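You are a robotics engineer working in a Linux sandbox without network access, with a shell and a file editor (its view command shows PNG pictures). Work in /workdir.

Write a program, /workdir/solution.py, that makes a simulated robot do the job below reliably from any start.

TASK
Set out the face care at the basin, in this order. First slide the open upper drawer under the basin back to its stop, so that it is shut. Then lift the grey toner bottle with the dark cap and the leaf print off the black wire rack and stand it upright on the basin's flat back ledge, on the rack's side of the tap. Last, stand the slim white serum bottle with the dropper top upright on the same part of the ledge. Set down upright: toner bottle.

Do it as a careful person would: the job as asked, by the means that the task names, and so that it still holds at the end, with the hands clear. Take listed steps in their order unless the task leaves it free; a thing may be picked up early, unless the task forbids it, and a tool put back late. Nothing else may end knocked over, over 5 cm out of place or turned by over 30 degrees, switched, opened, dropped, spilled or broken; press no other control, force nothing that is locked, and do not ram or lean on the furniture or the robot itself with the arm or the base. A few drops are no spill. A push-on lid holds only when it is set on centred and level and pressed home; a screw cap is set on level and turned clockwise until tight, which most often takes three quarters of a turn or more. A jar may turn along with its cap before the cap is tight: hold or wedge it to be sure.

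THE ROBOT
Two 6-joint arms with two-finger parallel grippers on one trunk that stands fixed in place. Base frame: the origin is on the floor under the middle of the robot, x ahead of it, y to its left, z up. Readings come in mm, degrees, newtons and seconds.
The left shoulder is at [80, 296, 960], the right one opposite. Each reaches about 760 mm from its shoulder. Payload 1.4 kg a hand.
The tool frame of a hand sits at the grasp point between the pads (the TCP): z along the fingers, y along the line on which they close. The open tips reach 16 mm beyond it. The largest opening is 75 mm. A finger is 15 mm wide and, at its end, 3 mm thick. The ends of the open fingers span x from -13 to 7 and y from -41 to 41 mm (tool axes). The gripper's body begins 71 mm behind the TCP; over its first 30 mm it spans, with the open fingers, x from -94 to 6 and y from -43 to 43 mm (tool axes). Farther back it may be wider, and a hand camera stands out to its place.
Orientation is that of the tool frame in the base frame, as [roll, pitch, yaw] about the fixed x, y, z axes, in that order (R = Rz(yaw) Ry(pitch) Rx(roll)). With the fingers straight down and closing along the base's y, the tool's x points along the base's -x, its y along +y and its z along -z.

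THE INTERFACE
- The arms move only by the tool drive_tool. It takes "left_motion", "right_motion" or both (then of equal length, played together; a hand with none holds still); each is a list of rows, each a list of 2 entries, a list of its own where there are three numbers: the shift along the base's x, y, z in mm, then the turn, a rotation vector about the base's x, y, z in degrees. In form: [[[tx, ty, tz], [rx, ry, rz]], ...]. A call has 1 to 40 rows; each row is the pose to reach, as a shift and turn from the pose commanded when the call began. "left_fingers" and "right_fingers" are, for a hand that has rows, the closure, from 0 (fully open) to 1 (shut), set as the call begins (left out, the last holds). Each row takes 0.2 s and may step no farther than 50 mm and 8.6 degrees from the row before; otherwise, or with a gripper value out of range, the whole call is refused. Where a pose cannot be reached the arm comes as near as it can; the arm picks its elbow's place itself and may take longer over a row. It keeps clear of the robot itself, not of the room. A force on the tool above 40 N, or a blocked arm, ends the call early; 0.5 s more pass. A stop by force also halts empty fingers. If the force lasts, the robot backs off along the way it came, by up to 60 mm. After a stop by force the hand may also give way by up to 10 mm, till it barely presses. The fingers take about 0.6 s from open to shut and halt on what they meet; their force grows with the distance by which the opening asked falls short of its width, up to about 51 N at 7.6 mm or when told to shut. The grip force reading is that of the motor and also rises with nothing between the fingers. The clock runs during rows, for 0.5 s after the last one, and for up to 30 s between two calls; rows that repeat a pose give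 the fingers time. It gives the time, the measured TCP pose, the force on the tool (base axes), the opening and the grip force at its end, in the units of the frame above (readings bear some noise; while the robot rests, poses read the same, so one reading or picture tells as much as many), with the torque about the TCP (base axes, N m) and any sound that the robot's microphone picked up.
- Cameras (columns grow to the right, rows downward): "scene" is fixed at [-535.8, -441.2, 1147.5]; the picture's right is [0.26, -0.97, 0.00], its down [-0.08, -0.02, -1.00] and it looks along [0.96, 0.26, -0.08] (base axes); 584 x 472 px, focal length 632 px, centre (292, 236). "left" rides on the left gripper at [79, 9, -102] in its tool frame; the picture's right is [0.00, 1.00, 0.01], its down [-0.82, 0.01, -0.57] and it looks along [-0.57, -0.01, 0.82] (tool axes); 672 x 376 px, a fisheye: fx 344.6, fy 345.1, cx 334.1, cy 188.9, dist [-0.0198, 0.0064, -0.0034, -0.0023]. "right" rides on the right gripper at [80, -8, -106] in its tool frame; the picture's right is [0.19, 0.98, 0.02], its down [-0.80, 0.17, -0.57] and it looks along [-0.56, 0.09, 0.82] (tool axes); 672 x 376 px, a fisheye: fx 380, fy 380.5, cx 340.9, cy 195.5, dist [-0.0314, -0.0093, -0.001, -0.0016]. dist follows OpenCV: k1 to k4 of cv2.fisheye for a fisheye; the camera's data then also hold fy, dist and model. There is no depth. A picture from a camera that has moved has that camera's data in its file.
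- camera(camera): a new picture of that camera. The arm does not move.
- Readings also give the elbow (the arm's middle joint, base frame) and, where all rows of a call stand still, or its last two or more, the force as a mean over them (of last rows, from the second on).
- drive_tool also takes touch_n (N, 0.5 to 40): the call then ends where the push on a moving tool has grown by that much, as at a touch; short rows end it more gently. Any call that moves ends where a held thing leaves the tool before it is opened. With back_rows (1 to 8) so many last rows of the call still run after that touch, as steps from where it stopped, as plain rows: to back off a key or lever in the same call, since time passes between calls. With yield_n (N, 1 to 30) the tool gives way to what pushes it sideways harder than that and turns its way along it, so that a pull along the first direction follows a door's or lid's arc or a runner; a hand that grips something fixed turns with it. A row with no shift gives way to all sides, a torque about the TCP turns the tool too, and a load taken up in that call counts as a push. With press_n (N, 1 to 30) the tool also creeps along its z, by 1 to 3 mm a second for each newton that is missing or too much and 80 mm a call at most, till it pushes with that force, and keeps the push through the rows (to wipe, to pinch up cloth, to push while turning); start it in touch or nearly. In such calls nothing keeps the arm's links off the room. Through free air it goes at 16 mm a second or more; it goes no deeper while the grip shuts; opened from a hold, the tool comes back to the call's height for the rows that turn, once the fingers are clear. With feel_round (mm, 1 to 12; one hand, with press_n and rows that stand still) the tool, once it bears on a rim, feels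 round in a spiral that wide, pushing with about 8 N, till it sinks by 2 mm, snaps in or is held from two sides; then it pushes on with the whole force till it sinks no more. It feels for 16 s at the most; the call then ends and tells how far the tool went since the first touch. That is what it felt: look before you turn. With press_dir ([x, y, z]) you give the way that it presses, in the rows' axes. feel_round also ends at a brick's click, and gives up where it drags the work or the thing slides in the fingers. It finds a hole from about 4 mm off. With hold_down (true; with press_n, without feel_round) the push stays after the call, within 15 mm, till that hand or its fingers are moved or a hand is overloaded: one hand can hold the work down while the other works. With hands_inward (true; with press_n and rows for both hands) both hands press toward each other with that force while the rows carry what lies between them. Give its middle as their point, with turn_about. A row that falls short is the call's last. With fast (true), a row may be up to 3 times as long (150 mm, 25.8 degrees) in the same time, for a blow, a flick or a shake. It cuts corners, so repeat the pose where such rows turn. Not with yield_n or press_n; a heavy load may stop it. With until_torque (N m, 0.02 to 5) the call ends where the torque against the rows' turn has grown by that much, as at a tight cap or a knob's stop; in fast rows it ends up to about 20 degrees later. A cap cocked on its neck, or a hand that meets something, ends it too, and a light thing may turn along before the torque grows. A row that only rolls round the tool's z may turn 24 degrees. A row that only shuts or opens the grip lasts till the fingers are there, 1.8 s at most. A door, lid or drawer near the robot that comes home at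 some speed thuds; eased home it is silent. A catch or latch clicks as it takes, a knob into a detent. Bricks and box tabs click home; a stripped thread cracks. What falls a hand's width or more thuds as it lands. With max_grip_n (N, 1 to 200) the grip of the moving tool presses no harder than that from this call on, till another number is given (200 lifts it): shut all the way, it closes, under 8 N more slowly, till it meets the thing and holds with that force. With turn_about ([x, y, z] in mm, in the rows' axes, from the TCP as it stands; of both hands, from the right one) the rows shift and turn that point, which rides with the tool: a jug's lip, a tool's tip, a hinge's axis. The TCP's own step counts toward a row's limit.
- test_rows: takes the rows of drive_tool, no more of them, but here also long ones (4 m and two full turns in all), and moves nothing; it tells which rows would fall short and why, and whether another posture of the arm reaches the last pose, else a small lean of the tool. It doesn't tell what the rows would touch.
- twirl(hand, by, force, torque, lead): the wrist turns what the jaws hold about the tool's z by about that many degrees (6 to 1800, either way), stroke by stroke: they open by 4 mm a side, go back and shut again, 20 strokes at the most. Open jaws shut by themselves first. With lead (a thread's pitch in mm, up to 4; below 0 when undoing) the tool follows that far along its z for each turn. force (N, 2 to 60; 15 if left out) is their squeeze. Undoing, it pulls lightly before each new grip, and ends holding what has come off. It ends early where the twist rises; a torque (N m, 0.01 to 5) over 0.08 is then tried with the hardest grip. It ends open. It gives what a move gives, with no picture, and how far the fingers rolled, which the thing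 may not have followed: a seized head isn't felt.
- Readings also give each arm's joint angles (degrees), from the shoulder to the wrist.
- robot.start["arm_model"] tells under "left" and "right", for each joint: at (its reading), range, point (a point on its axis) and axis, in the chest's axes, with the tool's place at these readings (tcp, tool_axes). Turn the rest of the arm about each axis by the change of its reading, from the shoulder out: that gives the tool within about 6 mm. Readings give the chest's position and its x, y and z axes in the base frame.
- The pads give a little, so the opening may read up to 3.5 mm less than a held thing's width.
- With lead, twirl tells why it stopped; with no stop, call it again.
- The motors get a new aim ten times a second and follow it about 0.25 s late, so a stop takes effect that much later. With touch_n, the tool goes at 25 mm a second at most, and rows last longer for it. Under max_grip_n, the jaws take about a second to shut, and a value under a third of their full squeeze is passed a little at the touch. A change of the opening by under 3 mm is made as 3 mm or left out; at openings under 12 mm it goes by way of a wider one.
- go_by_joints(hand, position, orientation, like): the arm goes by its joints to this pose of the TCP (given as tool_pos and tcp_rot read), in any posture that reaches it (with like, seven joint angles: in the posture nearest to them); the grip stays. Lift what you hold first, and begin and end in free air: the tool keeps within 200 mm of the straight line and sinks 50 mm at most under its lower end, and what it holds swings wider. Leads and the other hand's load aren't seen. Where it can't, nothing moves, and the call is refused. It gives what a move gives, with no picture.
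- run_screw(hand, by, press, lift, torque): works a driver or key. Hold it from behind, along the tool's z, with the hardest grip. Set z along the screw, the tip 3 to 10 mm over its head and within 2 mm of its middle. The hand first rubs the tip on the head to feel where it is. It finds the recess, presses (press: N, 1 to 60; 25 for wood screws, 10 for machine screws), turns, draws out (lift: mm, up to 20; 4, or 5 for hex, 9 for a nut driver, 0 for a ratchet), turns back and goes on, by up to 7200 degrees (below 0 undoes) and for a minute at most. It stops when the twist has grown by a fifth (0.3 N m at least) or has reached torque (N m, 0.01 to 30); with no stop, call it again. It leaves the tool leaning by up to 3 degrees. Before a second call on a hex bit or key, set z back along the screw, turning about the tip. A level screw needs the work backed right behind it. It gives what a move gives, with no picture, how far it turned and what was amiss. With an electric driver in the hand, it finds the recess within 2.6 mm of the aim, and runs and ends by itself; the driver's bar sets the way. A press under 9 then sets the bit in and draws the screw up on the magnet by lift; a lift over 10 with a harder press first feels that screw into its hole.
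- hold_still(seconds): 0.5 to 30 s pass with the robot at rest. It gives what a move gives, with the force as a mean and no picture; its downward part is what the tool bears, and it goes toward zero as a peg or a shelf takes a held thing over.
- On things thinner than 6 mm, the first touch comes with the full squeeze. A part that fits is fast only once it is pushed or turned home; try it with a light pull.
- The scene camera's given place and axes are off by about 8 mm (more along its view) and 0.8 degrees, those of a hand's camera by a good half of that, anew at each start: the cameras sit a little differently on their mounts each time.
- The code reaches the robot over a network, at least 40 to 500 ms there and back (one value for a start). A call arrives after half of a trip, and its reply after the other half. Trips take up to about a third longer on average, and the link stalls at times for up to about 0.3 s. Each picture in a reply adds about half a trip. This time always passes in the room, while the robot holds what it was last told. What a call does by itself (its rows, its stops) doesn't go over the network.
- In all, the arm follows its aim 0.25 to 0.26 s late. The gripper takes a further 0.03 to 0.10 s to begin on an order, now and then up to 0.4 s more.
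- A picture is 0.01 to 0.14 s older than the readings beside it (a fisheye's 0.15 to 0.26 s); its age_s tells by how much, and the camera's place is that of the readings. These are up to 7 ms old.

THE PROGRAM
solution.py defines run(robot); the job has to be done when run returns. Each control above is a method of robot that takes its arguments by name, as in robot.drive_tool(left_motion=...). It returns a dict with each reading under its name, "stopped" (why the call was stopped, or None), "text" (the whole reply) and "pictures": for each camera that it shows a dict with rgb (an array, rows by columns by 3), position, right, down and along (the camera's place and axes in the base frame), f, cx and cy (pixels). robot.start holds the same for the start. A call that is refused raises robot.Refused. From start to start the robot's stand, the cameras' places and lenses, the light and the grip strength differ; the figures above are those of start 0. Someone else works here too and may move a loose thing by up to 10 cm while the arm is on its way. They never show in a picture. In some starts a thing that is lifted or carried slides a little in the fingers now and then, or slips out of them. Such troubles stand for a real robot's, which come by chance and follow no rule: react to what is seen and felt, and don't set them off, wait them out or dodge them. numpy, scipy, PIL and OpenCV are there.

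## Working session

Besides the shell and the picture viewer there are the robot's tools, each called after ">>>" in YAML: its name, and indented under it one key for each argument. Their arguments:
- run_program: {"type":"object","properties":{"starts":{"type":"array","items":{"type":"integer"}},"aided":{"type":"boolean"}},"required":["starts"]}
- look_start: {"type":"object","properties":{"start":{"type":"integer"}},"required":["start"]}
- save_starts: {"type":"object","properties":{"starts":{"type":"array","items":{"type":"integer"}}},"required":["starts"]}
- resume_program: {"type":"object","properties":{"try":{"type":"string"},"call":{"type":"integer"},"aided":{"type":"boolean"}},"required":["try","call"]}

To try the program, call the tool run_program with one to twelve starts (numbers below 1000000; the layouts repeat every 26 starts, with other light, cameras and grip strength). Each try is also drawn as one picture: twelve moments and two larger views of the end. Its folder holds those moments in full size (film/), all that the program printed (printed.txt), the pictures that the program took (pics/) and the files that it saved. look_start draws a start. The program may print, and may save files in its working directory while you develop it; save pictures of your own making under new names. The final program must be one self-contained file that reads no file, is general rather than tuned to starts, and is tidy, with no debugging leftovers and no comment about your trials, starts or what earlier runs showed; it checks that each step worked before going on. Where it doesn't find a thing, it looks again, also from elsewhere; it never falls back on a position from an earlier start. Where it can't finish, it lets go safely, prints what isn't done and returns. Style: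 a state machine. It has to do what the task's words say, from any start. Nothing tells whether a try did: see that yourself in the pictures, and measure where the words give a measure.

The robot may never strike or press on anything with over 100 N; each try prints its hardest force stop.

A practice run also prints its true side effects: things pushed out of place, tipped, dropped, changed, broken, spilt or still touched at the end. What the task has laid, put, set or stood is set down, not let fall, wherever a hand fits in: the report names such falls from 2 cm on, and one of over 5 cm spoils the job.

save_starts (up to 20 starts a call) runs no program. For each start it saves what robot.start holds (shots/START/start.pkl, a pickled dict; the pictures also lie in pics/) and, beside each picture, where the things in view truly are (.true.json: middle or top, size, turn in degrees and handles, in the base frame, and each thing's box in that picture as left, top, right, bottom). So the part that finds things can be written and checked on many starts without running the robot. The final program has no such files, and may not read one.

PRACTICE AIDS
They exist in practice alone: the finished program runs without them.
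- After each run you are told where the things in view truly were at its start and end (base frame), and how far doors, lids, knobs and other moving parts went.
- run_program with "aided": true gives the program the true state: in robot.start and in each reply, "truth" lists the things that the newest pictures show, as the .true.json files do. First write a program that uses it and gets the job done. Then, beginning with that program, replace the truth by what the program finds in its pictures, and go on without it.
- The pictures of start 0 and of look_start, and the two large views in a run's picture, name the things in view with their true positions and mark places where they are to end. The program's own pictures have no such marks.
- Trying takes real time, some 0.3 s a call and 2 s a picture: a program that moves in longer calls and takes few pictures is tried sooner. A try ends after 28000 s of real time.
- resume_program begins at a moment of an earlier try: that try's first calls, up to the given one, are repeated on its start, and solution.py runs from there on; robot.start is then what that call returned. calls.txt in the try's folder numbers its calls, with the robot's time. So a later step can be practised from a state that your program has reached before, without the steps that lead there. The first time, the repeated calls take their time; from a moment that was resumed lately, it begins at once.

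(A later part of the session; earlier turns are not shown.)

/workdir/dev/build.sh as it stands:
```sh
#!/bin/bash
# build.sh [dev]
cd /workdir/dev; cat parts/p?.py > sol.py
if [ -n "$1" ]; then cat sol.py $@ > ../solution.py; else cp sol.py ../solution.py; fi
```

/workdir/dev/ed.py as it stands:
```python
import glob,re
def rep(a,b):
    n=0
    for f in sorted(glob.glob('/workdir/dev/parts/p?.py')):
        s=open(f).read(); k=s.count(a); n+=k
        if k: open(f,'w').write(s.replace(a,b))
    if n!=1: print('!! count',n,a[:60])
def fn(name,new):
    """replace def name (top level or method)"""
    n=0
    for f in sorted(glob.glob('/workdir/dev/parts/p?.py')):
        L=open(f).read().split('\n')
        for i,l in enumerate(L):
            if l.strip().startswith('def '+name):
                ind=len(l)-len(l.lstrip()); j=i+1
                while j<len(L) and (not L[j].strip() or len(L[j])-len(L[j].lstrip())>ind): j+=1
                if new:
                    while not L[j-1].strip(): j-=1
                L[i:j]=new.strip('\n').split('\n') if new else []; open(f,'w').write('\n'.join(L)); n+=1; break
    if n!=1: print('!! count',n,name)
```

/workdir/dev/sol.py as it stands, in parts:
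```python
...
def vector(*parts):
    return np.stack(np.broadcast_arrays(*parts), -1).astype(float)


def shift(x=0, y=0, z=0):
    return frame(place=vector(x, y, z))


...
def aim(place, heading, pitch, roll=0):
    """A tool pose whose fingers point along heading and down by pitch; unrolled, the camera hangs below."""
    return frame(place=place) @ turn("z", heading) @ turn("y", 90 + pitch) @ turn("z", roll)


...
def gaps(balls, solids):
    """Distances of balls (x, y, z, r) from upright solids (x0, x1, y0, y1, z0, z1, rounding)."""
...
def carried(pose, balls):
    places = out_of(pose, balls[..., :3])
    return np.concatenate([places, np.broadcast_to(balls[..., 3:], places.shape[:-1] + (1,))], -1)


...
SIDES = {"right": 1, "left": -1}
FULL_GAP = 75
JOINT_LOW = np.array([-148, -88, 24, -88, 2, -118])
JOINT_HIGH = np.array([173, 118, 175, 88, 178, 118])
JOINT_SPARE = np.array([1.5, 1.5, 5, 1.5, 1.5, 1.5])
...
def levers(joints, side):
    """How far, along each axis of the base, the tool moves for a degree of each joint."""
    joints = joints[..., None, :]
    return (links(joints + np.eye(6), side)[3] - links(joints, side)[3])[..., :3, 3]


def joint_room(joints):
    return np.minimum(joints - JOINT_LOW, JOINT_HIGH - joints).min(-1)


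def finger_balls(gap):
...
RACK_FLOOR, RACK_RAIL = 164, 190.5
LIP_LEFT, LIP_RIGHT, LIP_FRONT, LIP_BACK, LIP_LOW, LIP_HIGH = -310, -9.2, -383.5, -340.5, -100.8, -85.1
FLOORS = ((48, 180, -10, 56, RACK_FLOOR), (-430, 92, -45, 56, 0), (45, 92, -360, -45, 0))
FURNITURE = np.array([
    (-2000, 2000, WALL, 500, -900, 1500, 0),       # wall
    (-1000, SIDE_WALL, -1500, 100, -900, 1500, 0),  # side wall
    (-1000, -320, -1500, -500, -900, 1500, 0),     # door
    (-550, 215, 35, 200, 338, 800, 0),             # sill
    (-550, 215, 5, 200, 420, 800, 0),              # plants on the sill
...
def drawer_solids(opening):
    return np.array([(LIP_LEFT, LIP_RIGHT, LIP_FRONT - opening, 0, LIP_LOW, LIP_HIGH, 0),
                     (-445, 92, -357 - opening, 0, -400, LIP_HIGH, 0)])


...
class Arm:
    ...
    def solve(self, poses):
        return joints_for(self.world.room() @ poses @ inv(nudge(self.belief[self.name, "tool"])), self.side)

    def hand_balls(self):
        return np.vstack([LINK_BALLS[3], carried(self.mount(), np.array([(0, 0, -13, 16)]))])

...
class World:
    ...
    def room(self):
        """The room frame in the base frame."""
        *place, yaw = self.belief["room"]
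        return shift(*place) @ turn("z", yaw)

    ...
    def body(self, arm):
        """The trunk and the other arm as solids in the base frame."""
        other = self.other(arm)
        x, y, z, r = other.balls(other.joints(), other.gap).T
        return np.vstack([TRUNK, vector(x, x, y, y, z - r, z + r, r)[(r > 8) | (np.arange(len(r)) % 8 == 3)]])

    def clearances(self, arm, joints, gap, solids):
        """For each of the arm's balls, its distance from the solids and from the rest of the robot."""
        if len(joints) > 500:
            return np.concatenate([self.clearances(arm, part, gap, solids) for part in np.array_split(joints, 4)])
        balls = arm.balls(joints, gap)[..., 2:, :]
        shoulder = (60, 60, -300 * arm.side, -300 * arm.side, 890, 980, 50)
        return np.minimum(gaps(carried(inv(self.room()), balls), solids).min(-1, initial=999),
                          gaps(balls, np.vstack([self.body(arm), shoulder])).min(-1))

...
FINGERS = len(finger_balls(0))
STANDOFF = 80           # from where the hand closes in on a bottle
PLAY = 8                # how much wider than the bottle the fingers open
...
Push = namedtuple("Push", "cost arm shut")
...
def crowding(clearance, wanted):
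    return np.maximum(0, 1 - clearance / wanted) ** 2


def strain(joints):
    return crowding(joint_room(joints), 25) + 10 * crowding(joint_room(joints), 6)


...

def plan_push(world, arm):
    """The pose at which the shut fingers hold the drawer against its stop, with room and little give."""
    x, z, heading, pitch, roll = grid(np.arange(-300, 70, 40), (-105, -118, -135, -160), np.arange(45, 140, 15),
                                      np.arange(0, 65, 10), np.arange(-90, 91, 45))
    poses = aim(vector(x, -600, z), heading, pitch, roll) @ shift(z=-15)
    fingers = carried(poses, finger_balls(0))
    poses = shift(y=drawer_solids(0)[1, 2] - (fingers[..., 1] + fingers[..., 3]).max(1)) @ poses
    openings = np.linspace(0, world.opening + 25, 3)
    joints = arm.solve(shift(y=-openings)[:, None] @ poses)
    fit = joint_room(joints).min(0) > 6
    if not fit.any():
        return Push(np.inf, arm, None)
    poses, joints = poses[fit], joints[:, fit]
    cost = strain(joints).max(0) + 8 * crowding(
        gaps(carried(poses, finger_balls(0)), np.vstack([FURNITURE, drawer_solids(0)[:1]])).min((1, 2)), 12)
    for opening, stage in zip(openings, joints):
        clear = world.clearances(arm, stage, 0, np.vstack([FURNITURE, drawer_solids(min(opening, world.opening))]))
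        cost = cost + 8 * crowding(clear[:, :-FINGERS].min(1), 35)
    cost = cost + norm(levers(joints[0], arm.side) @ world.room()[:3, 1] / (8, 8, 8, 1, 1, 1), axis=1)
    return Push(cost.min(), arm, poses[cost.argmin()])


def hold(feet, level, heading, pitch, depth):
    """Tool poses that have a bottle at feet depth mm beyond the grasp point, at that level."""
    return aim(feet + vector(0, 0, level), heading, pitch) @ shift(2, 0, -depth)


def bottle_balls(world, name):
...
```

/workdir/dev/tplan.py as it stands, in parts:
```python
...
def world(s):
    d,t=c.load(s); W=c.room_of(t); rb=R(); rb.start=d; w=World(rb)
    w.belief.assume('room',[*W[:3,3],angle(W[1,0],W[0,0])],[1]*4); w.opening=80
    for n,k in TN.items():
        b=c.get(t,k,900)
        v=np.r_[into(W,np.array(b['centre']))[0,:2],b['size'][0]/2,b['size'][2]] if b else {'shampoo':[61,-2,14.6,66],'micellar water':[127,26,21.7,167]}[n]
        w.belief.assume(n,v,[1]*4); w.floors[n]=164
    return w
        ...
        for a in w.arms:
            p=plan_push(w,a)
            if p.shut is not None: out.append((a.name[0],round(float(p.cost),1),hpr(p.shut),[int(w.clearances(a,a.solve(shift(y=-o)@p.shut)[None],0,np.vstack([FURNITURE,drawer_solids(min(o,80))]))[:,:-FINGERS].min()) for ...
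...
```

```bash
cd /workdir/dev && python - <<'E'
from ed import *
rep('JOINT_LOW = np.array([-148, -88, 24, -88, 2, -118])','JOINT_LOW = np.array([-148, -88, 24, -88, 8, -118])')
rep('JOINT_HIGH = np.array([173, 118, 175, 88, 178, 118])','JOINT_HIGH = np.array([173, 118, 175, 88, 172, 118])')
fn('plan_push(','''
def plan_push(world, arm):
    """The pose at which the shut fingers hold the drawer against its stop, with room and little give.

    They may bear on its face or on its handle, but must still do so if they are a little high or low.
    """
    low, high = (LIP_LEFT + 25, -165, 30, 0, -180), (LIP_RIGHT - 25, -100, 150, 90, 180)
    x, z, heading, pitch, roll = world.random.uniform(low, high, (20000, 5)).T
    poses = aim(vector(x, LIP_FRONT, z), heading, pitch, roll) @ shift(z=-15)
    openings = np.linspace(0, world.opening + RUN_UP, 3)
    poses = poses[joint_room(arm.solve(shift(y=-openings)[:, None] @ poses)).min(0) > 4]
    fingers = carried(shift(z=(0, -6, 6))[:, None] @ poses, finger_balls(0))
    on_handle = np.abs(fingers[..., 2] - (LIP_LOW + LIP_HIGH) / 2) < (LIP_HIGH - LIP_LOW + fingers[..., 3]) / 2
    free = (np.where(on_handle, LIP_FRONT, DRAWER_FACE) - fingers[..., 1] - fingers[..., 3]).min(-1)
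    poses = (shift(y=free[0]) @ poses)[np.ptp(free, axis=0) < 7]
    close = gaps(carried(poses, np.vstack([arm.hand_balls(), finger_balls(0)])), FURNITURE).min((1, 2))
    poses, close = poses[close > 6][:1500], close[close > 6][:1500]
    if not len(poses):
        return Push(np.inf, arm, None)
    joints = arm.solve(shift(y=-openings)[:, None] @ poses)
    cost = strain(joints).max(0) + 8 * crowding(close, 16)
    for opening, stage in zip(openings, joints):
        clear = world.clearances(arm, stage, 0, np.vstack([FURNITURE, drawer_solids(min(opening, world.opening))]))
        cost += 6 * crowding(clear[:, :-FINGERS].min(1), 35)
    cost += norm(levers(joints[0], arm.side) @ world.room()[:3, 1] / (8, 8, 8, 1, 1, 1), axis=1)
    return Push(cost.min(), arm, poses[cost.argmin()])
''')
rep("STANDOFF = 80 ","RUN_UP = 25             # from where the hand closes in on the drawer\nSTANDOFF = 80 ")
rep("-357 - opening","DRAWER_FACE - opening")
rep("LIP_LEFT, LIP_RIGHT, LIP_FRONT, LIP_BACK, LIP_LOW, LIP_HIGH = -310","DRAWER_FACE = -357\nLIP_LEFT, LIP_RIGHT, LIP_FRONT, LIP_BACK, LIP_LOW, LIP_HIGH = -310")
rep("gaps(balls, np.vstack([self.body(arm), shoulder])).min(-1))","gaps(balls, np.vstack([self.body(arm), shoulder])).min(-1) - SELF_MARGIN)")
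rep("FULL_GAP = 75","FULL_GAP, SELF_MARGIN = 75, 8")
E
./build.sh; export OMP_NUM_THREADS=1; time (python tplan.py push $(seq 0 2 25) & python tplan.py push $(seq 1 2 25); wait) | sort -n | tr -d "'"
```

```text
0 (r, 3.1, [-113, -392, -90, 126, 71, -147], [26, 34]) (l, 2.5, [-171, -400, -95, 82, 31, -73], [38, 33]) 1
1 (r, 1.3, [-70, -400, -96, 100, 31, -155], [48, 49]) (l, 4.5, [-38, -401, -102, 106, 19, 11], [15, 49]) 0
2 (r, 1.6, [-30, -400, -94, 107, 25, -101], [49, 51]) (l, 1.6, [-177, -400, -96, 96, 23, -112], [50, 49]) 0
3 (r, 2.3, [-46, -397, -90, 119, 47, -163], [48, 49]) (l, 1.5, [-177, -400, -96, 96, 23, -112], [49, 48]) 0
4 (r, 4.7, [-39, -400, -96, 125, 19, 36], [16, 33]) (l, 1.3, [-177, -400, -96, 96, 23, -112], [49, 46]) 0
5 (r, 1.9, [-198, -398, -93, 118, 39, -156], [46, 37]) (l, 2.6, [-171, -400, -95, 82, 31, -73], [38, 38]) 1
6 (r, 1.9, [-44, -398, -93, 110, 42, -167], [49, 50]) (l, 1.6, [-177, -400, -96, 96, 23, -112], [49, 49]) 0
7 (r, 1.5, [-107, -399, -95, 106, 33, 180], [49, 51]) (l, 2.4, [-45, -400, -97, 95, 11, 97], [23, 51]) 0
8 (r, 1.5, [-30, -400, -94, 107, 25, -101], [49, 50]) (l, 1.8, [-177, -400, -96, 96, 23, -112], [49, 49]) 1
9 (r, 2.4, [-78, -398, -102, 128, 7, -4], [35, 36]) (l, 1.5, [-177, -400, -96, 96, 23, -112], [50, 49]) 0
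10 (r, 2.9, [-77, -395, -88, 129, 62, -157], [31, 39]) (l, 1.6, [-158, -399, -96, 85, 19, -97], [49, 41]) 0
11 (r, 3.4, [-113, -392, -90, 126, 71, -147], [26, 40]) (l, 2.4, [-175, -386, -119, 85, 24, -52], [31, 36]) 0
12 (r, 1.5, [-107, -399, -95, 106, 33, 180], [49, 34]) (l, 2.0, [-177, -400, -96, 96, 23, -112], [49, 49]) 1
13 (r, 3.0, [-90, -395, -91, 137, 55, -135], [26, 33]) (l, 2.1, [-138, -399, -93, 79, 29, -124], [48, 47]) 0
14 (r, 1.4, [-70, -400, -96, 100, 31, -155], [49, 51]) (l, 1.7, [-179, -400, -101, 91, 15, -49], [51, 48]) 0
15 (r, 12.5, [-243, -390, -104, 138, 59, -137], [11, 0]) (l, 6.3, [-199, -394, -89, 113, 63, -93], [17, 23]) 1
16 (r, 6.6, [-56, -391, -98, 144, 58, -148], [19, 16]) (l, 1.2, [-177, -400, -96, 96, 23, -112], [49, 41]) 0
17 (r, 1.5, [-30, -400, -94, 107, 25, -101], [49, 51]) (l, 1.7, [-177, -400, -96, 96, 23, -112], [49, 49]) 0
18 (r, 1.9, [-44, -398, -93, 110, 42, -167], [49, 50]) (l, 1.6, [-177, -400, -96, 96, 23, -112], [49, 49]) 0
19 (r, 1.8, [-34, -399, -97, 121, 16, -115], [45, 32]) (l, 1.5, [-177, -400, -96, 96, 23, -112], [49, 49]) 0
20 (r, 3.2, [-80, -373, -120, 109, 28, -103], [28, 23]) (l, 2.1, [-138, -399, -93, 79, 29, -124], [48, 49]) 1
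21 (r, 2.9, [-31, -396, -91, 135, 40, -64], [28, 32]) (l, 1.3, [-177, -400, -96, 96, 23, -112], [49, 48]) 0
22 (r, 5.4, [-96, -393, -88, 133, 68, -136], [27, 14]) (l, 2.0, [-138, -399, -93, 79, 29, -124], [48, 29]) 0
23 (r, 1.9, [-160, -399, -95, 91, 38, -164], [50, 30]) (l, 2.7, [-171, -400, -95, 82, 31, -73], [38, 35]) 1
24 (r, 4.8, [-96, -393, -88, 133, 68, -136], [27, 16]) (l, 2.0, [-138, -399, -93, 79, 29, -124], [48, 31]) 0
25 (r, 2.0, [-183, -398, -94, 108, 30, -66], [49, 48]) (l, 2.8, [-171, -400, -95, 82, 31, -73], [38, 30]) 1
real	0m6.864s
user	0m12.342s
sys	0m1.162s
```

```bash
cd /workdir/dev && ls && cat build.sh && wc -l parts/* && cat parts/p1.py
```

```text
F.json
F2.json
P.json
P3.json
armerr.py
ba.py
ba2.py
ba3.py
bprof.py
bprof2.py
build.sh
col0.py
common.py
cov3.pkl
dplan.py
ed.py
exp1.py
exp2.py
exp3.py
fba.py
fba2.py
fing0.py
fric.py
kin0.py
lib0.py
mont.py
ov.py
parts
parts008
poses.pkl
poses3.pkl
probe.py
pv.py
reach.py
rect1.py
replay8.py
sol.py
sol008.py
stiff.py
t2.py
tab.py
tail.py
tbody.py
test6.py
tglob.py
thand.py
thand2.py
tj.py
tj2.py
tj3.py
tj4.py
tloc.py
tplan.py
tplan2.py
vis0.py
#!/bin/bash
# build.sh [dev]
cd /workdir/dev; cat parts/p?.py > sol.py
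if [ -n "$1" ]; then cat sol.py $@ > ../solution.py; else cp sol.py ../solution.py; fi
  371 parts/p1.py
  205 parts/p2.py
  323 parts/p3.py
  215 parts/p4.py
  261 parts/p5.py
 1375 total
"""Shut the drawer, then stand the toner and the serum on the basin's back ledge.

A state machine (Job) does the steps and checks each of them. It works in the room frame: the origin
is the middle of the ledge on the rack's side of the tap, x runs right along the wall, y points into
the wall and z up (mm, degrees). Where that frame lies, how far the arms' readings are off, how far
the drawer is out and where the bottles stand is all fitted to the pictures as the work goes on.
"""
from collections import namedtuple

import cv2
import numpy as np
from numpy.linalg import inv, norm
from scipy.spatial.transform import Rotation

X, Y, Z = np.eye(3)


class Setback(Exception):
    """A step did not work out."""


# ------------------------------------------------------------------------------------ geometry

def frame(rotation=np.eye(3), place=np.zeros(3)):
    """Homogeneous poses. Like most of the geometry here, it takes whole arrays of them."""
    pose = np.zeros(np.broadcast_shapes(np.shape(rotation)[:-2], np.shape(place)[:-1]) + (4, 4))
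    pose[..., :3, :3], pose[..., :3, 3], pose[..., 3, 3] = rotation, place, 1
    return pose


def vector(*parts):
    return np.stack(np.broadcast_arrays(*parts), -1).astype(float)


def shift(x=0, y=0, z=0):
    return frame(place=vector(x, y, z))


def turn(axis, degrees):
    j, k = {"x": (1, 2), "y": (2, 0), "z": (0, 1)}[axis]
    cos, sin = np.cos(np.radians(degrees)), np.sin(np.radians(degrees))
    pose = shift(np.zeros(np.shape(degrees)))
    pose[..., j, j], pose[..., j, k], pose[..., k, j], pose[..., k, k] = cos, -sin, sin, cos
    return pose


def nudge(twist):
    """The pose made of a shift and a rotation vector."""
    return frame(Rotation.from_rotvec(twist[..., 3:], degrees=True).as_matrix(), twist[..., :3])


def twist_of(pose):
    return np.r_[pose[:3, 3], Rotation.from_matrix(pose[:3, :3]).as_rotvec(degrees=True)]


def aim(place, heading, pitch, roll=0):
    """A tool pose whose fingers point along heading and down by pitch; unrolled, the camera hangs below."""
    return frame(place=place) @ turn("z", heading) @ turn("y", 90 + pitch) @ turn("z", roll)


def into(pose, points):
    return (points - pose[..., None, :3, 3]) @ pose[..., :3, :3]


def out_of(pose, points):
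    return points @ pose[..., :3, :3].swapaxes(-1, -2) + pose[..., None, :3, 3]


def unit(v):
    return v / (norm(v, axis=-1, keepdims=True) + 1e-9)


def angle(y, x):
    return np.degrees(np.arctan2(y, x))


def heading_of(way):
    return angle(way[1], way[0])


def grid(*axes):
    return [a.ravel() for a in np.meshgrid(*axes, indexing="ij")]


def between(a, b, step):
    """Poses on the straight way from a to b, at most step mm and a third as many degrees apart."""
    twist = twist_of(inv(a) @ b)
    count = int(max(norm(twist[:3]), 3 * norm(twist[3:])) / step) + 1
    return a @ nudge(np.outer(np.arange(1, count + 1) / count, twist))


def segment(a, b, width=0, light=(0, 0, 0), step=8):
    """Samples of an edge: place, direction, the lighter side of a step, the width of a dark line."""
    a, b = np.array(a, float), np.array(b, float)
    count = max(2, int(norm(b - a) / step))
    places = a + np.outer((np.arange(count) + .5) / count, b - a)
    return np.c_[places, np.tile(np.r_[unit(b - a), light, width], (count, 1))]


def gaps(balls, solids):
    """Distances of balls (x, y, z, r) from upright solids (x0, x1, y0, y1, z0, z1, rounding)."""
    balls, solids = np.float32(balls)[..., None, :], np.float32(solids)

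    def beyond(i):
        return np.maximum(solids[:, 2 * i] - balls[..., i], balls[..., i] - solids[:, 2 * i + 1])

    def corner(a, b):
        return np.where((a > 0) & (b > 0), np.sqrt(a * a + b * b), np.maximum(a, b))

    return corner(corner(beyond(0), beyond(1)) - solids[:, 6], beyond(2)) - balls[..., 3]


def sight_gaps(places, eye, solids):
    """How widely the lines of sight pass the solids that stand just before the places."""
    rays = places[:, None] + unit(eye - places)[:, None] * np.arange(8, 130, 6)[:, None]
    return gaps(np.insert(rays, 3, 0, -1), solids).min((1, 2), initial=99)


def hits(origins, ways, solids):
    """How far each ray goes, in lengths of its way, till it meets each solid's box."""
    ends = (np.float32(solids[:, :6]).reshape(-1, 3, 2).T - np.float32(origins)[..., None, :, None]) \
        / np.float32(ways + 1e-9)[..., None, :, None]
    near, far = ends.min(-3).max(-2), ends.max(-3).min(-2)
    return np.where((near < far) & (near > 0), near, np.inf)


def carried(pose, balls):
    places = out_of(pose, balls[..., :3])
    return np.concatenate([places, np.broadcast_to(balls[..., 3:], places.shape[:-1] + (1,))], -1)


# ----------------------------------------------------------------------------------- the robot

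SIDES = {"right": 1, "left": -1}
FULL_GAP, SELF_MARGIN = 75, 8
JOINT_LOW = np.array([-148, -88, 24, -88, 8, -118])
JOINT_HIGH = np.array([173, 118, 175, 88, 172, 118])
JOINT_SPARE = np.array([1.5, 1.5, 5, 1.5, 1.5, 1.5])
JOINT_FRICTION = np.array([.21, .6, .45, .33, .33, .28])
JOINT_GIVE = np.array([0, .046, .046, .35, .55, 0])
TRUNK = np.array([(-60, 175, -415, 415, 830, 893, 0), (0, 0, 0, 0, 0, 830, 90),
                  (-25, -25, 0, 0, 890, 1700, 40)])
LINK_BALLS = (np.array([(0, 0, 0, 55), (0, 0, 70, 45), (0, 0, 135, 42), (0, 0, 200, 42)]),
              np.array([(0, 0, 0, 50), (-60, 0, 70, 35), (-60, 0, 130, 35), (-60, 0, 190, 35)]),
              np.array([(0, 0, 0, 38), (-58, 0, 74, 36)]),
              np.array([(-44, 0, -160, 36), (-44, 0, -110, 32), (-70, 22, -78, 26), (-70, -22, -78, 26),
                        (-14, 24, -76, 24), (-14, -24, -76, 24), (20, 0, -120, 10), (50, 0, -120, 10)]))


def links(joints, side):
    """Upper arm, forearm, wrist and tool in the base frame."""
    q = np.moveaxis(joints, -1, 0)
    upper = shift(60, -300 * side, 960) @ turn("z", side * q[0]) @ shift(20) @ turn("y", q[1])
    fore = upper @ shift(z=264) @ turn("y", q[2])
    wrist = fore @ shift(-60, 0, 245) @ turn("y", q[3])
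    tool = wrist @ shift(z=74) @ turn("x", side * (q[4] - 90)) @ turn("z", side * q[5]) @ shift(44, 0, 166.3)
    return upper, fore, wrist, tool


def joints_for(tool, side):
    """Inverse kinematics. A pose that is out of reach gives joints beyond their range."""
    x, y, z = np.moveaxis((tool @ (-44, 0, -166.3, 1))[..., :3] - (60, -300 * side, 960), -1, 0)
    swing = angle(y, x)
    r = turn("z", -swing) @ tool
    lean = angle(r[..., 0, 2], r[..., 2, 2]) % 360
    out, up = np.hypot(x, y) - 20 - 74 * np.sin(np.radians(lean)), z - 74 * np.cos(np.radians(lean))
    upper, fore = 264, np.hypot(245, 60)
    cos = (out ** 2 + up ** 2 - upper ** 2 - fore ** 2) / (2 * upper * fore)
    bend = np.arccos(np.clip(cos, -1, 1))
    shoulder = angle(out, up) - angle(fore * np.sin(bend), upper + fore * np.cos(bend))
    elbow = np.degrees(bend) + angle(60, 245) - 50 * np.maximum(cos - 1, 0)
    splay = angle(-r[..., 1, 2], np.hypot(r[..., 1, 0], r[..., 1, 1]))
    return vector(side * swing, shoulder, elbow, lean - shoulder - elbow, 90 + side * splay,
                  side * angle(r[..., 1, 0], r[..., 1, 1]))


def levers(joints, side):
    """How far, along each axis of the base, the tool moves for a degree of each joint."""
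    joints = joints[..., None, :]
    return (links(joints + np.eye(6), side)[3] - links(joints, side)[3])[..., :3, 3]


def joint_room(joints):
    return np.minimum(joints - JOINT_LOW, JOINT_HIGH - joints).min(-1)


def finger_balls(gap):
    one = np.array([(4, 1.5, 14, 2), (-6, 1.5, 14, 2), (4, 2.3, 7, 2.5), (-10, 2, 7, 2), (4, 2.8, 0, 3),
                    (-16, 2, 0, 2), (3, 3.5, -8, 3.7), (-22, 3, -8, 2.5), (3, 4.7, -16, 4.8),
                    (-28, 3.5, -16, 3), (2, 6.3, -26, 6.4), (-36, 5, -26, 4), (1, 8.4, -38, 8.5),
                    (-46, 7, -38, 6), (-2, 12, -54, 12), (-56, 10, -54, 10)])
    one[:, 1] += gap / 2
    return np.vstack([one, one * (1, -1, 1, 1)])


def finger_edges(gap):
    """The fingers' outline as the hand's camera sees it, in the tool frame."""
    parts = [segment((10.4, 16 - gap / 2, -64.9), (10.4, 30 - gap / 2, -64.9), light=Z, step=2)]
    for side in (1, -1):
        for a, b, light in (((-11.4, -.1, 8), (-53.5, 2.5, -40), -Y), ((7.1, 3.9, 10), (7.2, 7, -8), Y),
                            ((7.9, 10.5, -20), (9.3, 19.8, -46), Y), ((7.1, 2.1, 15.7), (7.1, 3.3, 15.7), Z)):
            a, b, light = np.array([a + Y * gap / 2, b + Y * gap / 2, light]) * (1, side, 1)
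            parts.append(segment(a, b, light=light, step=2))
    return np.vstack(parts)


def finger_shapes(gap):
    one = np.array([(-5, 0, 15), (5, 3, 15), (6, 10, -12), (7, 25, -48), (7, 26, -72), (-70, 0, -72)]) + Y * gap / 2
    return one, one * (1, -1, 1), np.array([(7, -60, -62), (7, 45, -62), (7, 45, -100), (7, -60, -100)])


# ------------------------------------------------------------------ the furniture and the bottles

WALL, SIDE_WALL = 68.5, -548.8
BASIN_HEIGHT, LEDGE = 850, (80, 45)
RACK_FLOOR, RACK_RAIL = 164, 190.5
DRAWER_FACE = -357
LIP_LEFT, LIP_RIGHT, LIP_FRONT, LIP_BACK, LIP_LOW, LIP_HIGH = -310, -9.2, -383.5, -340.5, -100.8, -85.1
FLOORS = ((48, 180, -10, 56, RACK_FLOOR), (-430, 92, -45, 56, 0), (45, 92, -360, -45, 0))
FURNITURE = np.array([
    (-2000, 2000, WALL, 500, -900, 1500, 0),       # wall
    (-1000, SIDE_WALL, -1500, 100, -900, 1500, 0),  # side wall
    (-1000, -320, -1500, -500, -900, 1500, 0),     # door
    (-550, 215, 35, 200, 338, 800, 0),             # sill
    (-550, 215, 5, 200, 420, 800, 0),              # plants on the sill
    (-448, 102, -74, 100, -70, 0, 0),              # ledge
    (38, 102, -372, 0, -70, 0, 0),                 # right rim
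    (-448, -280, -372, 0, -70, 0, 0),              # left rim
    (-448, 102, -372, -280, -70, 0, 0),            # front rim
    (-448, 102, -96, 0, -70, -14, 0),              # the bowl's slopes
    (16, 102, -372, 0, -70, -20, 0),
    (-15, 102, -372, 0, -70, -56, 0),
    (-445, 92, -345, 100, -900, -70, 0),           # vanity
    (-445, 92, -385, 100, -900, -300, 0),          # lower drawer
    (-175, -175, 2, 2, 0, 155, 26),                # tap
    (-190, -175, -110, 0, 45, 150, 20),            # spout and lever
    (33, 192, -26, -21, 160, RACK_RAIL, 0),        # rack's front
    (33, 39, -26, 70, 160, RACK_RAIL, 0),          # rack's left end
    (187, 192, -26, 70, 160, RACK_RAIL, 0),        # rack's right end
    (33, 192, -26, 70, 160, RACK_FLOOR, 0),        # rack's floor
    (243, 243, -40, -40, -200, 1200, 30),          # vine
    (130, 900, -380, 100, -900, -110, 0),          # trolley
    (470, 900, -170, 100, -900, 100, 0),           # cistern
])


SURFACES = np.array([                              # large boxes and their colours
    (-2000, 2000, WALL, 500, -900, 1500, 140, 140, 140),
    (-1000, SIDE_WALL, -600, 100, -900, 1500, 140, 140, 140),
    (-1000, -480, -1200, -600, -900, 1500, 130, 90, 55),
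    (-448, 102, -372, 100, -70, 0, 165, 165, 165),
    (-445, 92, -400, 100, -900, -70, 50, 53, 60),
    (-600, 1200, -2000, 100, -1000, -850, 45, 45, 45),
    (130, 950, -500, 100, -900, -150, 100, 100, 100),
])


def furniture_edges():
    parts = [segment((a, WALL, z), (b, WALL, z), 2)
             for a, b, z in ((-540, 1100, 54.8), (230, 1100, 354.5), (120, 420, -245.1))]
    parts += [segment((x, WALL, a), (x, WALL, b), 2) for x, a, b in
              ((-196.3, 65, 325), (404.1, 65, 345), (1004, 65, 345), (103.5, 5, 50), (-496.3, 0, 50),
               (SIDE_WALL, 0, 330))]
    parts += [segment((SIDE_WALL, a, z), (SIDE_WALL, -330, z), 2) for a, z in ((55, 54.8), (20, 354.5))]
    parts.append(segment((SIDE_WALL, -231.5, 65), (SIDE_WALL, -231.5, 345), 2))
    for z, width in ((187.7, 5), (163.1, 4)):
        parts.append(segment((48, -23.4, z), (177, -23.4, z), width))
        parts += [segment((x, -11, z), (x, 50, z), width) for x in (35.8, 189.4)]
    parts += [segment((x, -22.8, 170), (x, -22.8, 183), 3.5) for x in 47.1 + 11.85 * np.arange(12)]
    parts += [segment((-447.7, -340, -.4), (-447.7, 40, -.4), light=X - Z),
              segment((-423, 64.3, -.4), (72, 64.3, -.4), light=-Y - Z),
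              segment((97.8, -340, -70), (97.8, 40, -70), light=Z - X / 10),
              segment((-423, -367.9, -70), (72, -367.9, -70), light=Z + Y / 10)]
    return np.vstack(parts)


FURNITURE_EDGES = furniture_edges()


def drawer_edges(opening):
    """The outline of the drawer's white handle."""
    edges = np.vstack([
        segment((LIP_LEFT, LIP_FRONT, LIP_LOW), (LIP_RIGHT, LIP_FRONT, LIP_LOW), light=Z + Y / 10),
        segment((LIP_LEFT, LIP_BACK, LIP_HIGH), (LIP_RIGHT, LIP_BACK, LIP_HIGH), light=-Y - Z),
        segment((LIP_LEFT, LIP_FRONT, LIP_HIGH), (LIP_LEFT, LIP_BACK, LIP_HIGH), light=X, step=3),
        segment((LIP_RIGHT, LIP_FRONT, LIP_HIGH), (LIP_RIGHT, LIP_BACK, LIP_HIGH), light=-X, step=3)])
    edges[:, 1] -= opening
    return edges


def drawer_solids(opening):
    return np.array([(LIP_LEFT, LIP_RIGHT, LIP_FRONT - opening, 0, LIP_LOW, LIP_HIGH, 0),
                     (-445, 92, DRAWER_FACE - opening, 0, -400, LIP_HIGH, 0)])


# A profile's rows hold height and radius, as shares of the whole, and the colour from there up.
# neck is the row at which the cap begins; weight is in newtons.
Kind = namedtuple("Kind", "radius height weight neck profile")
BLACK, COAL, SLATE, TILE = (25, 25, 25), (50, 50, 50), (45, 55, 66), (105, 105, 105)
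GREY, WHITE, BLUE, PINK = (150, 150, 156), (195, 195, 195), (152, 168, 186), (190, 152, 152)
LOST_IN_SHADOW = (COAL, SLATE)
LIKE = .45
BOTTLES = {
    "micellar water": Kind(21.7, 167, 2, 4, np.array([
        (0, 1, *SLATE), (.39, 1, *BLUE), (.77, 1, *BLUE), (.83, .86, *BLUE), (.87, .57, *GREY), (1, .57, *TILE)])),
    "shampoo": Kind(14.6, 66, .4, 3, np.array([
        (0, 1, *PINK), (.66, 1, *PINK), (.78, .82, *PINK), (.85, .56, *WHITE), (1, .56, *TILE)])),
    "serum": Kind(13.1, 122, .45, 2, np.array([
        (0, 1, *WHITE), (.54, 1, *WHITE), (.607, .63, *BLACK), (.756, .63, *GREY), (.757, .38, *GREY),
        (.95, .42, *GREY), (1, .2, *TILE)])),
    "toner": Kind(20.1, 119, 1.3, 4, np.array([
        (0, 1, *GREY), (.69, 1, *GREY), (.75, .94, *GREY), (.79, .8, *GREY), (.825, .53, *COAL), (1, .53, *TILE)])),
}


def tone(rgb):
    """Brightness and two hue components, on a scale where the strength of the light drops out."""
    return np.log(np.float32(rgb) + 25) @ np.float32([(1 / 3, 1.5, -1), (1 / 3, 0, 2), (1 / 3, -1.5, -1)])


def bottle_edges(kind, pose, radius, height, eye):
    """A bottle's outline, and the rims of its dark cap, as seen from eye."""
    x, y, z = into(pose, eye)[0]
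    toward, parts = np.arctan2(y, x), []
    for (z0, r0, *colour), (z1, r1, *_) in zip(kind.profile, kind.profile[1:]):
        dark = tuple(colour) in (BLACK, COAL)
        count = 10 if dark else int(np.sqrt(3 * (z1 - z0) * kind.height))
        z0, z1, r0, r1 = z0 * height, z1 * height, r0 * radius, r1 * radius
        slope, share = (r1 - r0) / (z1 - z0), (np.arange(count)[:, None] + 1.5) / (count + 2)
        grazing = np.arccos(np.clip((r0 + slope * (z - z0)) / np.hypot(x, y), -1, 1))
        for way in (toward - grazing, toward + grazing):
            out = vector(np.cos(way), np.sin(way), 0)
            places = out * (r0 + share * (r1 - r0)) + Z * (z0 + share * (z1 - z0))
            if tuple(colour) not in LOST_IN_SHADOW:
                parts.append((places, unit(Z + slope * out), out if dark else -out))
        if dark:
            for level, back, light in ((z0, False, -Z), (z1, z > z1, Z)):
                way = toward + np.pi * back + np.linspace(-.7, .7, 7)
                out = vector(np.cos(way), np.sin(way), 0)
                parts.append((out * r0 + Z * level, np.cross(Z, out), light))
    places, along, light = np.hstack([np.broadcast_arrays(*part) for part in parts])
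    return np.c_[out_of(pose, places), along @ pose[:3, :3].T, light @ pose[:3, :3].T, np.zeros(len(places))]


def bottle_contrasts(kind, span):
    """Pairs of points, span mm to either side of a bottle's borders, with the change of tone between them.

    A row holds the level as a share of the height, both points' offsets from there (x points at the
    viewer) and the direction of the change.
    """
    rows = []
    for (z0, r0, *colour), (z1, r1, *above) in zip(kind.profile, kind.profile[1:]):
        r0, r1, rise = r0 * kind.radius, r1 * kind.radius, (z1 - z0) * kind.height
        for z, r in np.linspace((z0, r0), (z1, r1), int(np.sqrt(2 * rise)) + 2)[1:-1]:
            if z * kind.height > RACK_RAIL - RACK_FLOOR and tuple(colour) not in LOST_IN_SHADOW:
                for side in (Y, -Y):
                    out = span * unit(side * rise + Z * (r0 - r1))
                    rows.append(np.r_[z, side * r - out, side * r + out, unit(tone(TILE) - tone(colour))])
        for way in np.linspace(-.8, .8, 8) if above != colour else ():
            rim = vector(np.cos(way), np.sin(way), 0) * r1
            over = rim * Y + Z * .7 * rim[0] if z1 == 1 else rim
            rows.append(np.r_[z1, rim - span * Z, over + span * Z, unit(tone(above) - tone(colour))])
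    return np.array(rows)


def bottle_solids(kind, foot, radius, height):
    x, y, z = foot
    return np.array([(x, x, y, y, z + a[0] * height, z + b[0] * height, radius * (a[1] + b[1]) / 2)
                     for a, b in zip(kind.profile, kind.profile[1:])])
```

```bash
cd /workdir/dev && cat parts/p2.py
```

```text
# -------------------------------------------------------------------------------------- seeing

class View:
    """One picture, with the means to compare a model to it."""

    def __init__(self, picture):
        self.picture, self.f = picture, picture["f"]
        u, _, v = np.linalg.svd(np.transpose([picture[k] for k in ("right", "down", "along")]))
        self.given = frame(u @ v, picture["position"])
        self.pose = None
        rgb = np.float32(picture["rgb"])
        self.grey = np.log(rgb.mean(2) + 12)
        self.tones = tone(cv2.GaussianBlur(rgb, (0, 0), 1))
        self.free = np.pad(np.ones(np.subtract(self.grey.shape, 8), np.uint8), 4)
        self.distances, self.maps = None, {}

    def pixel(self, points):
        p, (x, y, z) = self.picture, np.moveaxis(points, -1, 0)
        if "dist" in p:
            r = np.sqrt(x * x + y * y) + 1e-6
            theta, k = np.arctan2(r, z), p["dist"]
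            t = np.minimum(theta, 1.25) ** 2
            scale = theta * (1 + t * (k[0] + t * (k[1] + t * (k[2] + t * k[3])))) / r
        else:
            scale = 1 / np.maximum(z, .01)
        return np.stack([p["cx"] + self.f * scale * x, p["cy"] + p.get("fy", self.f) * scale * y], -1)

    def cells(self, uv):
        rows, columns = self.grey.shape
        return np.clip(uv[..., 1] + .5, 0, rows - 1).astype(int), np.clip(uv[..., 0] + .5, 0, columns - 1).astype(int)

    def shows(self, points):
        return self.free[self.cells(self.pixel(points))]

    def hide_shape(self, corners):
        outline = np.linspace(corners, np.roll(corners, -1, 0), 8, axis=1).reshape(-1, 3)
        outline = [self.pixel(outline).round().astype(np.int32)]
        cv2.fillPoly(self.free, outline, 0)
        cv2.polylines(self.free, outline, True, 0, 20)

    def hide_balls(self, balls):
        for ball in balls[balls[:, 2] > balls[:, 3]]:
            cv2.circle(self.free, self.pixel(ball[:3]).astype(int).tolist(), int(self.f * ball[3] / norm(ball[:3])), 0, -1)

    def detail(self, blur):
        """The fine pattern, with the shading taken out."""
        return np.tanh((cv2.GaussianBlur(self.grey, (0, 0), blur) - cv2.GaussianBlur(self.grey, (0, 0), 2.5 * blur)) / .06)

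    def nearness(self, reach):
        """Maps of how near a dark line (12 directions) or a step (24 directions) is, less what chance gives."""
        if self.distances is None:
            rows, columns = np.mgrid[-8:9, -8:9]
            lines, steps = [], []
            for way in np.arange(12) * np.pi / 12:
                across, along = columns * np.cos(way) + rows * np.sin(way), rows * np.cos(way) - columns * np.sin(way)
                kernels = [np.exp(-(across - offset) ** 2 / .72 - along ** 2 / 18) for offset in (-5, -2, 0, 2, 5)]
                a, b, c, d, e = (cv2.filter2D(self.grey, -1, np.float32(k / k.sum())) for k in kernels)
                lines.append(np.maximum(np.minimum(b, d), np.minimum(a, e) - .25) - c)
                steps.append(d - b)
            lines, steps = np.array(lines), np.concatenate([steps, np.negative(steps)])
            peak = cv2.dilate(steps.max(0), np.ones((3, 3)))
            found = np.concatenate([lines > np.maximum(.03, .7 * lines.max(0)), steps > np.maximum(.1, .92 * peak)])
            self.distances = np.array([cv2.distanceTransform(1 - f * self.free, cv2.DIST_L2, 3) for f in found])
        if reach not in self.maps:
            near = np.maximum(0, 1 - self.distances / reach)
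            self.maps[reach] = np.float16([(n - cv2.blur(n, (4 * reach + 21,) * 2)) * self.free for n in near])
        return self.maps[reach]

    def score(self, edges, poses, reach):
        """How well the edges lie on the picture's for each of the camera poses."""
        places, along, light = np.split(np.float32(edges[:, :9]), 3, 1)
        maps, scores = self.nearness(reach), []
        for batch in np.array_split(np.float32(poses), len(poses) // 500 + 1):
            rays = places - batch[:, None, :3, 3]
            uv = self.pixel(rays @ batch[:, :3, :3])
            du, dv = np.moveaxis(self.pixel((rays + along) @ batch[:, :3, :3]) - uv, -1, 0)
            flipped = np.einsum("pek,ek->pe", rays, np.cross(along, light)) < 0
            way = np.rint(np.arctan2(du, -dv) * 12 / np.pi).astype(int)
            layer = np.where(edges[:, 9] > 0, way % 12, 12 + (way + 12 * flipped) % 24)
            broadside = np.sqrt((du * du + dv * dv) * np.einsum("pek,pek->pe", rays, rays)) / self.f
            scores.append((maps[(layer, *self.cells(uv))] * np.minimum(broadside, 1)).sum(1))
        return np.concatenate(scores)

    def match(self, edges, pose, reach):
        """Looks across each edge sample. Gives where it is found, its normal and a weight (0 if unseen)."""
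        places, along, light, width = np.split(edges, (3, 6, 9), 1)
        rays = places - pose[:3, 3]
        scale = self.f / norm(rays, axis=1, keepdims=True)
        uv = self.pixel(into(pose, places))
        tangent = self.pixel(into(pose, places + along)) - uv
        usable = self.free[self.cells(uv)] * (norm(tangent / scale, axis=1) > .25)
        tangent = unit(tangent)
        normal = tangent[:, ::-1] * (-1, 1)
        offsets, half = np.arange(-reach, reach + .1, .5), width * scale / 2

        def profile(extra):
            at = uv[:, None] + (offsets + extra)[..., None] * normal[:, None]
            return np.mean([cv2.remap(self.grey, np.float32(at + k * tangent[:, None]), None, cv2.INTER_LINEAR,
                                      borderMode=cv2.BORDER_REPLICATE) for k in (-3, -1.5, 0, 1.5, 3)], 0)

        inner = np.maximum(half - 1.2, 0)
        a, b, c, d = profile(-half - 1.5), profile(-inner), profile(inner), profile(half + 1.5)
        line = np.minimum((a - b + d - c) / 2, 2 * np.minimum(a - b, d - c))
        step = (np.exp(d) - np.exp(a)) / (2 * np.exp(d).mean(1, keepdims=True))
        response = np.where(width > 0, line, step * np.sign((rays * np.cross(along, light)).sum(1, keepdims=True)))
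        peaks = (response[:, 1:-1] >= response[:, :-2]) & (response[:, 1:-1] > response[:, 2:])
        merit = peaks * (response * np.exp(-.5 * (offsets / reach) ** 2))[:, 1:-1]
        best = merit.argmax(1) + 1
        before, peak, after = (response[np.arange(len(best)), best + k] for k in (-1, 0, 1))
        offset = offsets[best] + np.clip((before - after) / np.minimum(before - 2 * peak + after, -1e-9), -1, 1) / 4
        return uv + offset[:, None] * normal, normal, usable * (merit.max(1) > .025) * np.clip(10 * peak, 0, 1)

    def resemblance(self, stands):
        """Correlation of the picture with a rough drawing of the room, for each pose of the robot in it."""
        across, down = grid(np.linspace(-1, 1, 13) * 320 / self.f, np.linspace(-1, 1, 9) * 200 / self.f)
        ways = vector(across, down, 1)
        ways = ways[self.shows(ways) & np.isinf(hits(self.given[:3, 3], ways @ self.given[:3, :3].T, TRUNK)).all(-1) > 0]
        poses = stands @ self.given
        met = hits(poses[:, None, :3, 3], ways @ poses[:, :3, :3].swapaxes(1, 2), SURFACES).argmin(-1)
        seen, drawn = cv2.blur(self.tones, (25, 25))[self.cells(self.pixel(ways))], tone(SURFACES[:, 6:])[met]
        seen, drawn = (unit((t - t.mean(-2, keepdims=True)).reshape(-1, seen.size)) for t in (seen, drawn))
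        return drawn @ seen[0]

    def likeness(self, kind, poses, height, span):
        """How much (-1 to 1) each pose looks like that bottle, and the share of it that is in view."""
        level, inner, outer, change = np.split(bottle_contrasts(kind, span), (1, 4, 7), 1)
        x, y, _ = np.moveaxis(into(poses, self.pose[:3, 3])[..., 0, :], -1, 0)
        facing = np.float32(inv(self.pose) @ poses @ turn("z", angle(y, x)))
        inner, outer = (self.cells(self.pixel(out_of(facing, np.float32(np.multiply.outer(height, level * Z) + offset))))
                        for offset in (inner, outer))
        seen = self.free[inner] * self.free[outer]
        agreement = np.tanh(((self.tones[outer] - self.tones[inner]) * change).sum(-1) / .25)
        return (agreement * seen).sum(-1) / (seen.sum(-1) + 1), seen.mean(-1)


class Belief:
    """A joint Gaussian estimate of named groups of unknowns."""

    def __init__(self):
        self.mean, self.cov, self.slots = np.zeros(0), np.zeros((0, 0)), {}
        self.random = np.random.default_rng(0)

    def __getitem__(self, name):
        return self.mean[self.slots[name]]

    def assume(self, name, mean, sigma):
        if name not in self.slots:
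            self.slots[name] = len(self.mean) + np.arange(len(sigma))
            self.mean, self.cov = np.pad(self.mean, (0, len(sigma))), np.pad(self.cov, (0, len(sigma)))
        self.loosen(name, sigma, keep=0)
        self.mean[self.slots[name]] = mean

    def loosen(self, name, sigma, keep=1.):
        i = self.slots[name]
        self.mean[i] *= keep
        self.cov[i] *= keep
        self.cov[:, i] *= keep
        self.cov[i, i] += np.square(sigma)

    def slopes(self, function, names):
        """The function's value and its derivatives by the named unknowns."""
        value = function()
        slopes = np.zeros((len(value), len(self.mean)))
        for i in np.concatenate([self.slots[name] for name in names]):
            self.mean[i] += .01
            slopes[:, i] = (function() - value) / .01
            self.mean[i] -= .01
        return value, slopes

    def align(self, view, camera, edges, names):
        """Moves the estimate, within its uncertainty, to where the edges roughly lie on the picture's."""
        pose = camera()
        _, slopes = self.slopes(lambda: twist_of(inv(pose) @ camera()), names)
        root = np.linalg.cholesky(slopes @ self.cov @ slopes.T + 1e-6 * np.eye(6))
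        wide = norm(root[3:]) > 1
        best = np.zeros((1, 6))
        for spread, reach in zip((1, .5, .25, .12, .06), (12, 12, 6, 6, 3) if wide else (6, 3, 3)):
            tries = self.random.choice(best, 2000 if wide else 600)
            tries = np.vstack([best, tries + spread * self.random.normal(size=tries.shape)])
            merit = view.score(edges, pose @ nudge(tries @ root.T), reach) - .3 * (tries ** 2).sum(1)
            best = tries[np.argsort(-merit)[:20]]
        self.mean += self.cov @ slopes.T @ np.linalg.solve(root.T, best[0])

    def absorb(self, view, camera, edges, names, least):
        """Fits camera() and edges() to the picture. Keeps the fit if at least so many samples agree."""
        prior, certainty = self.mean.copy(), inv(self.cov)
        self.align(view, camera, edges()[::2], names)
        for reach in (5, 3, 2, 2):
            found, normal, weight = view.match(edges(), camera(), reach)
            miss, slopes = self.slopes(
                lambda: ((view.pixel(into(camera(), edges()[:, :3])) - found) * normal).sum(1), names)
            for _ in range(5):
                trust = .5 * weight / (1 + (miss / (.4 * reach)) ** 2) ** 2
                sharpness = certainty + slopes.T @ (slopes * trust[:, None])
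                change = -np.linalg.solve(sharpness, slopes.T @ (trust * miss) + certainty @ (self.mean - prior))
                self.mean += change
                miss += slopes @ change
        agreeing = int(((weight > 0) & (np.abs(miss) < 1)).sum())
        if agreeing < least:
            self.mean = prior
            return 0
        self.cov = inv(sharpness)
        return agreeing
```

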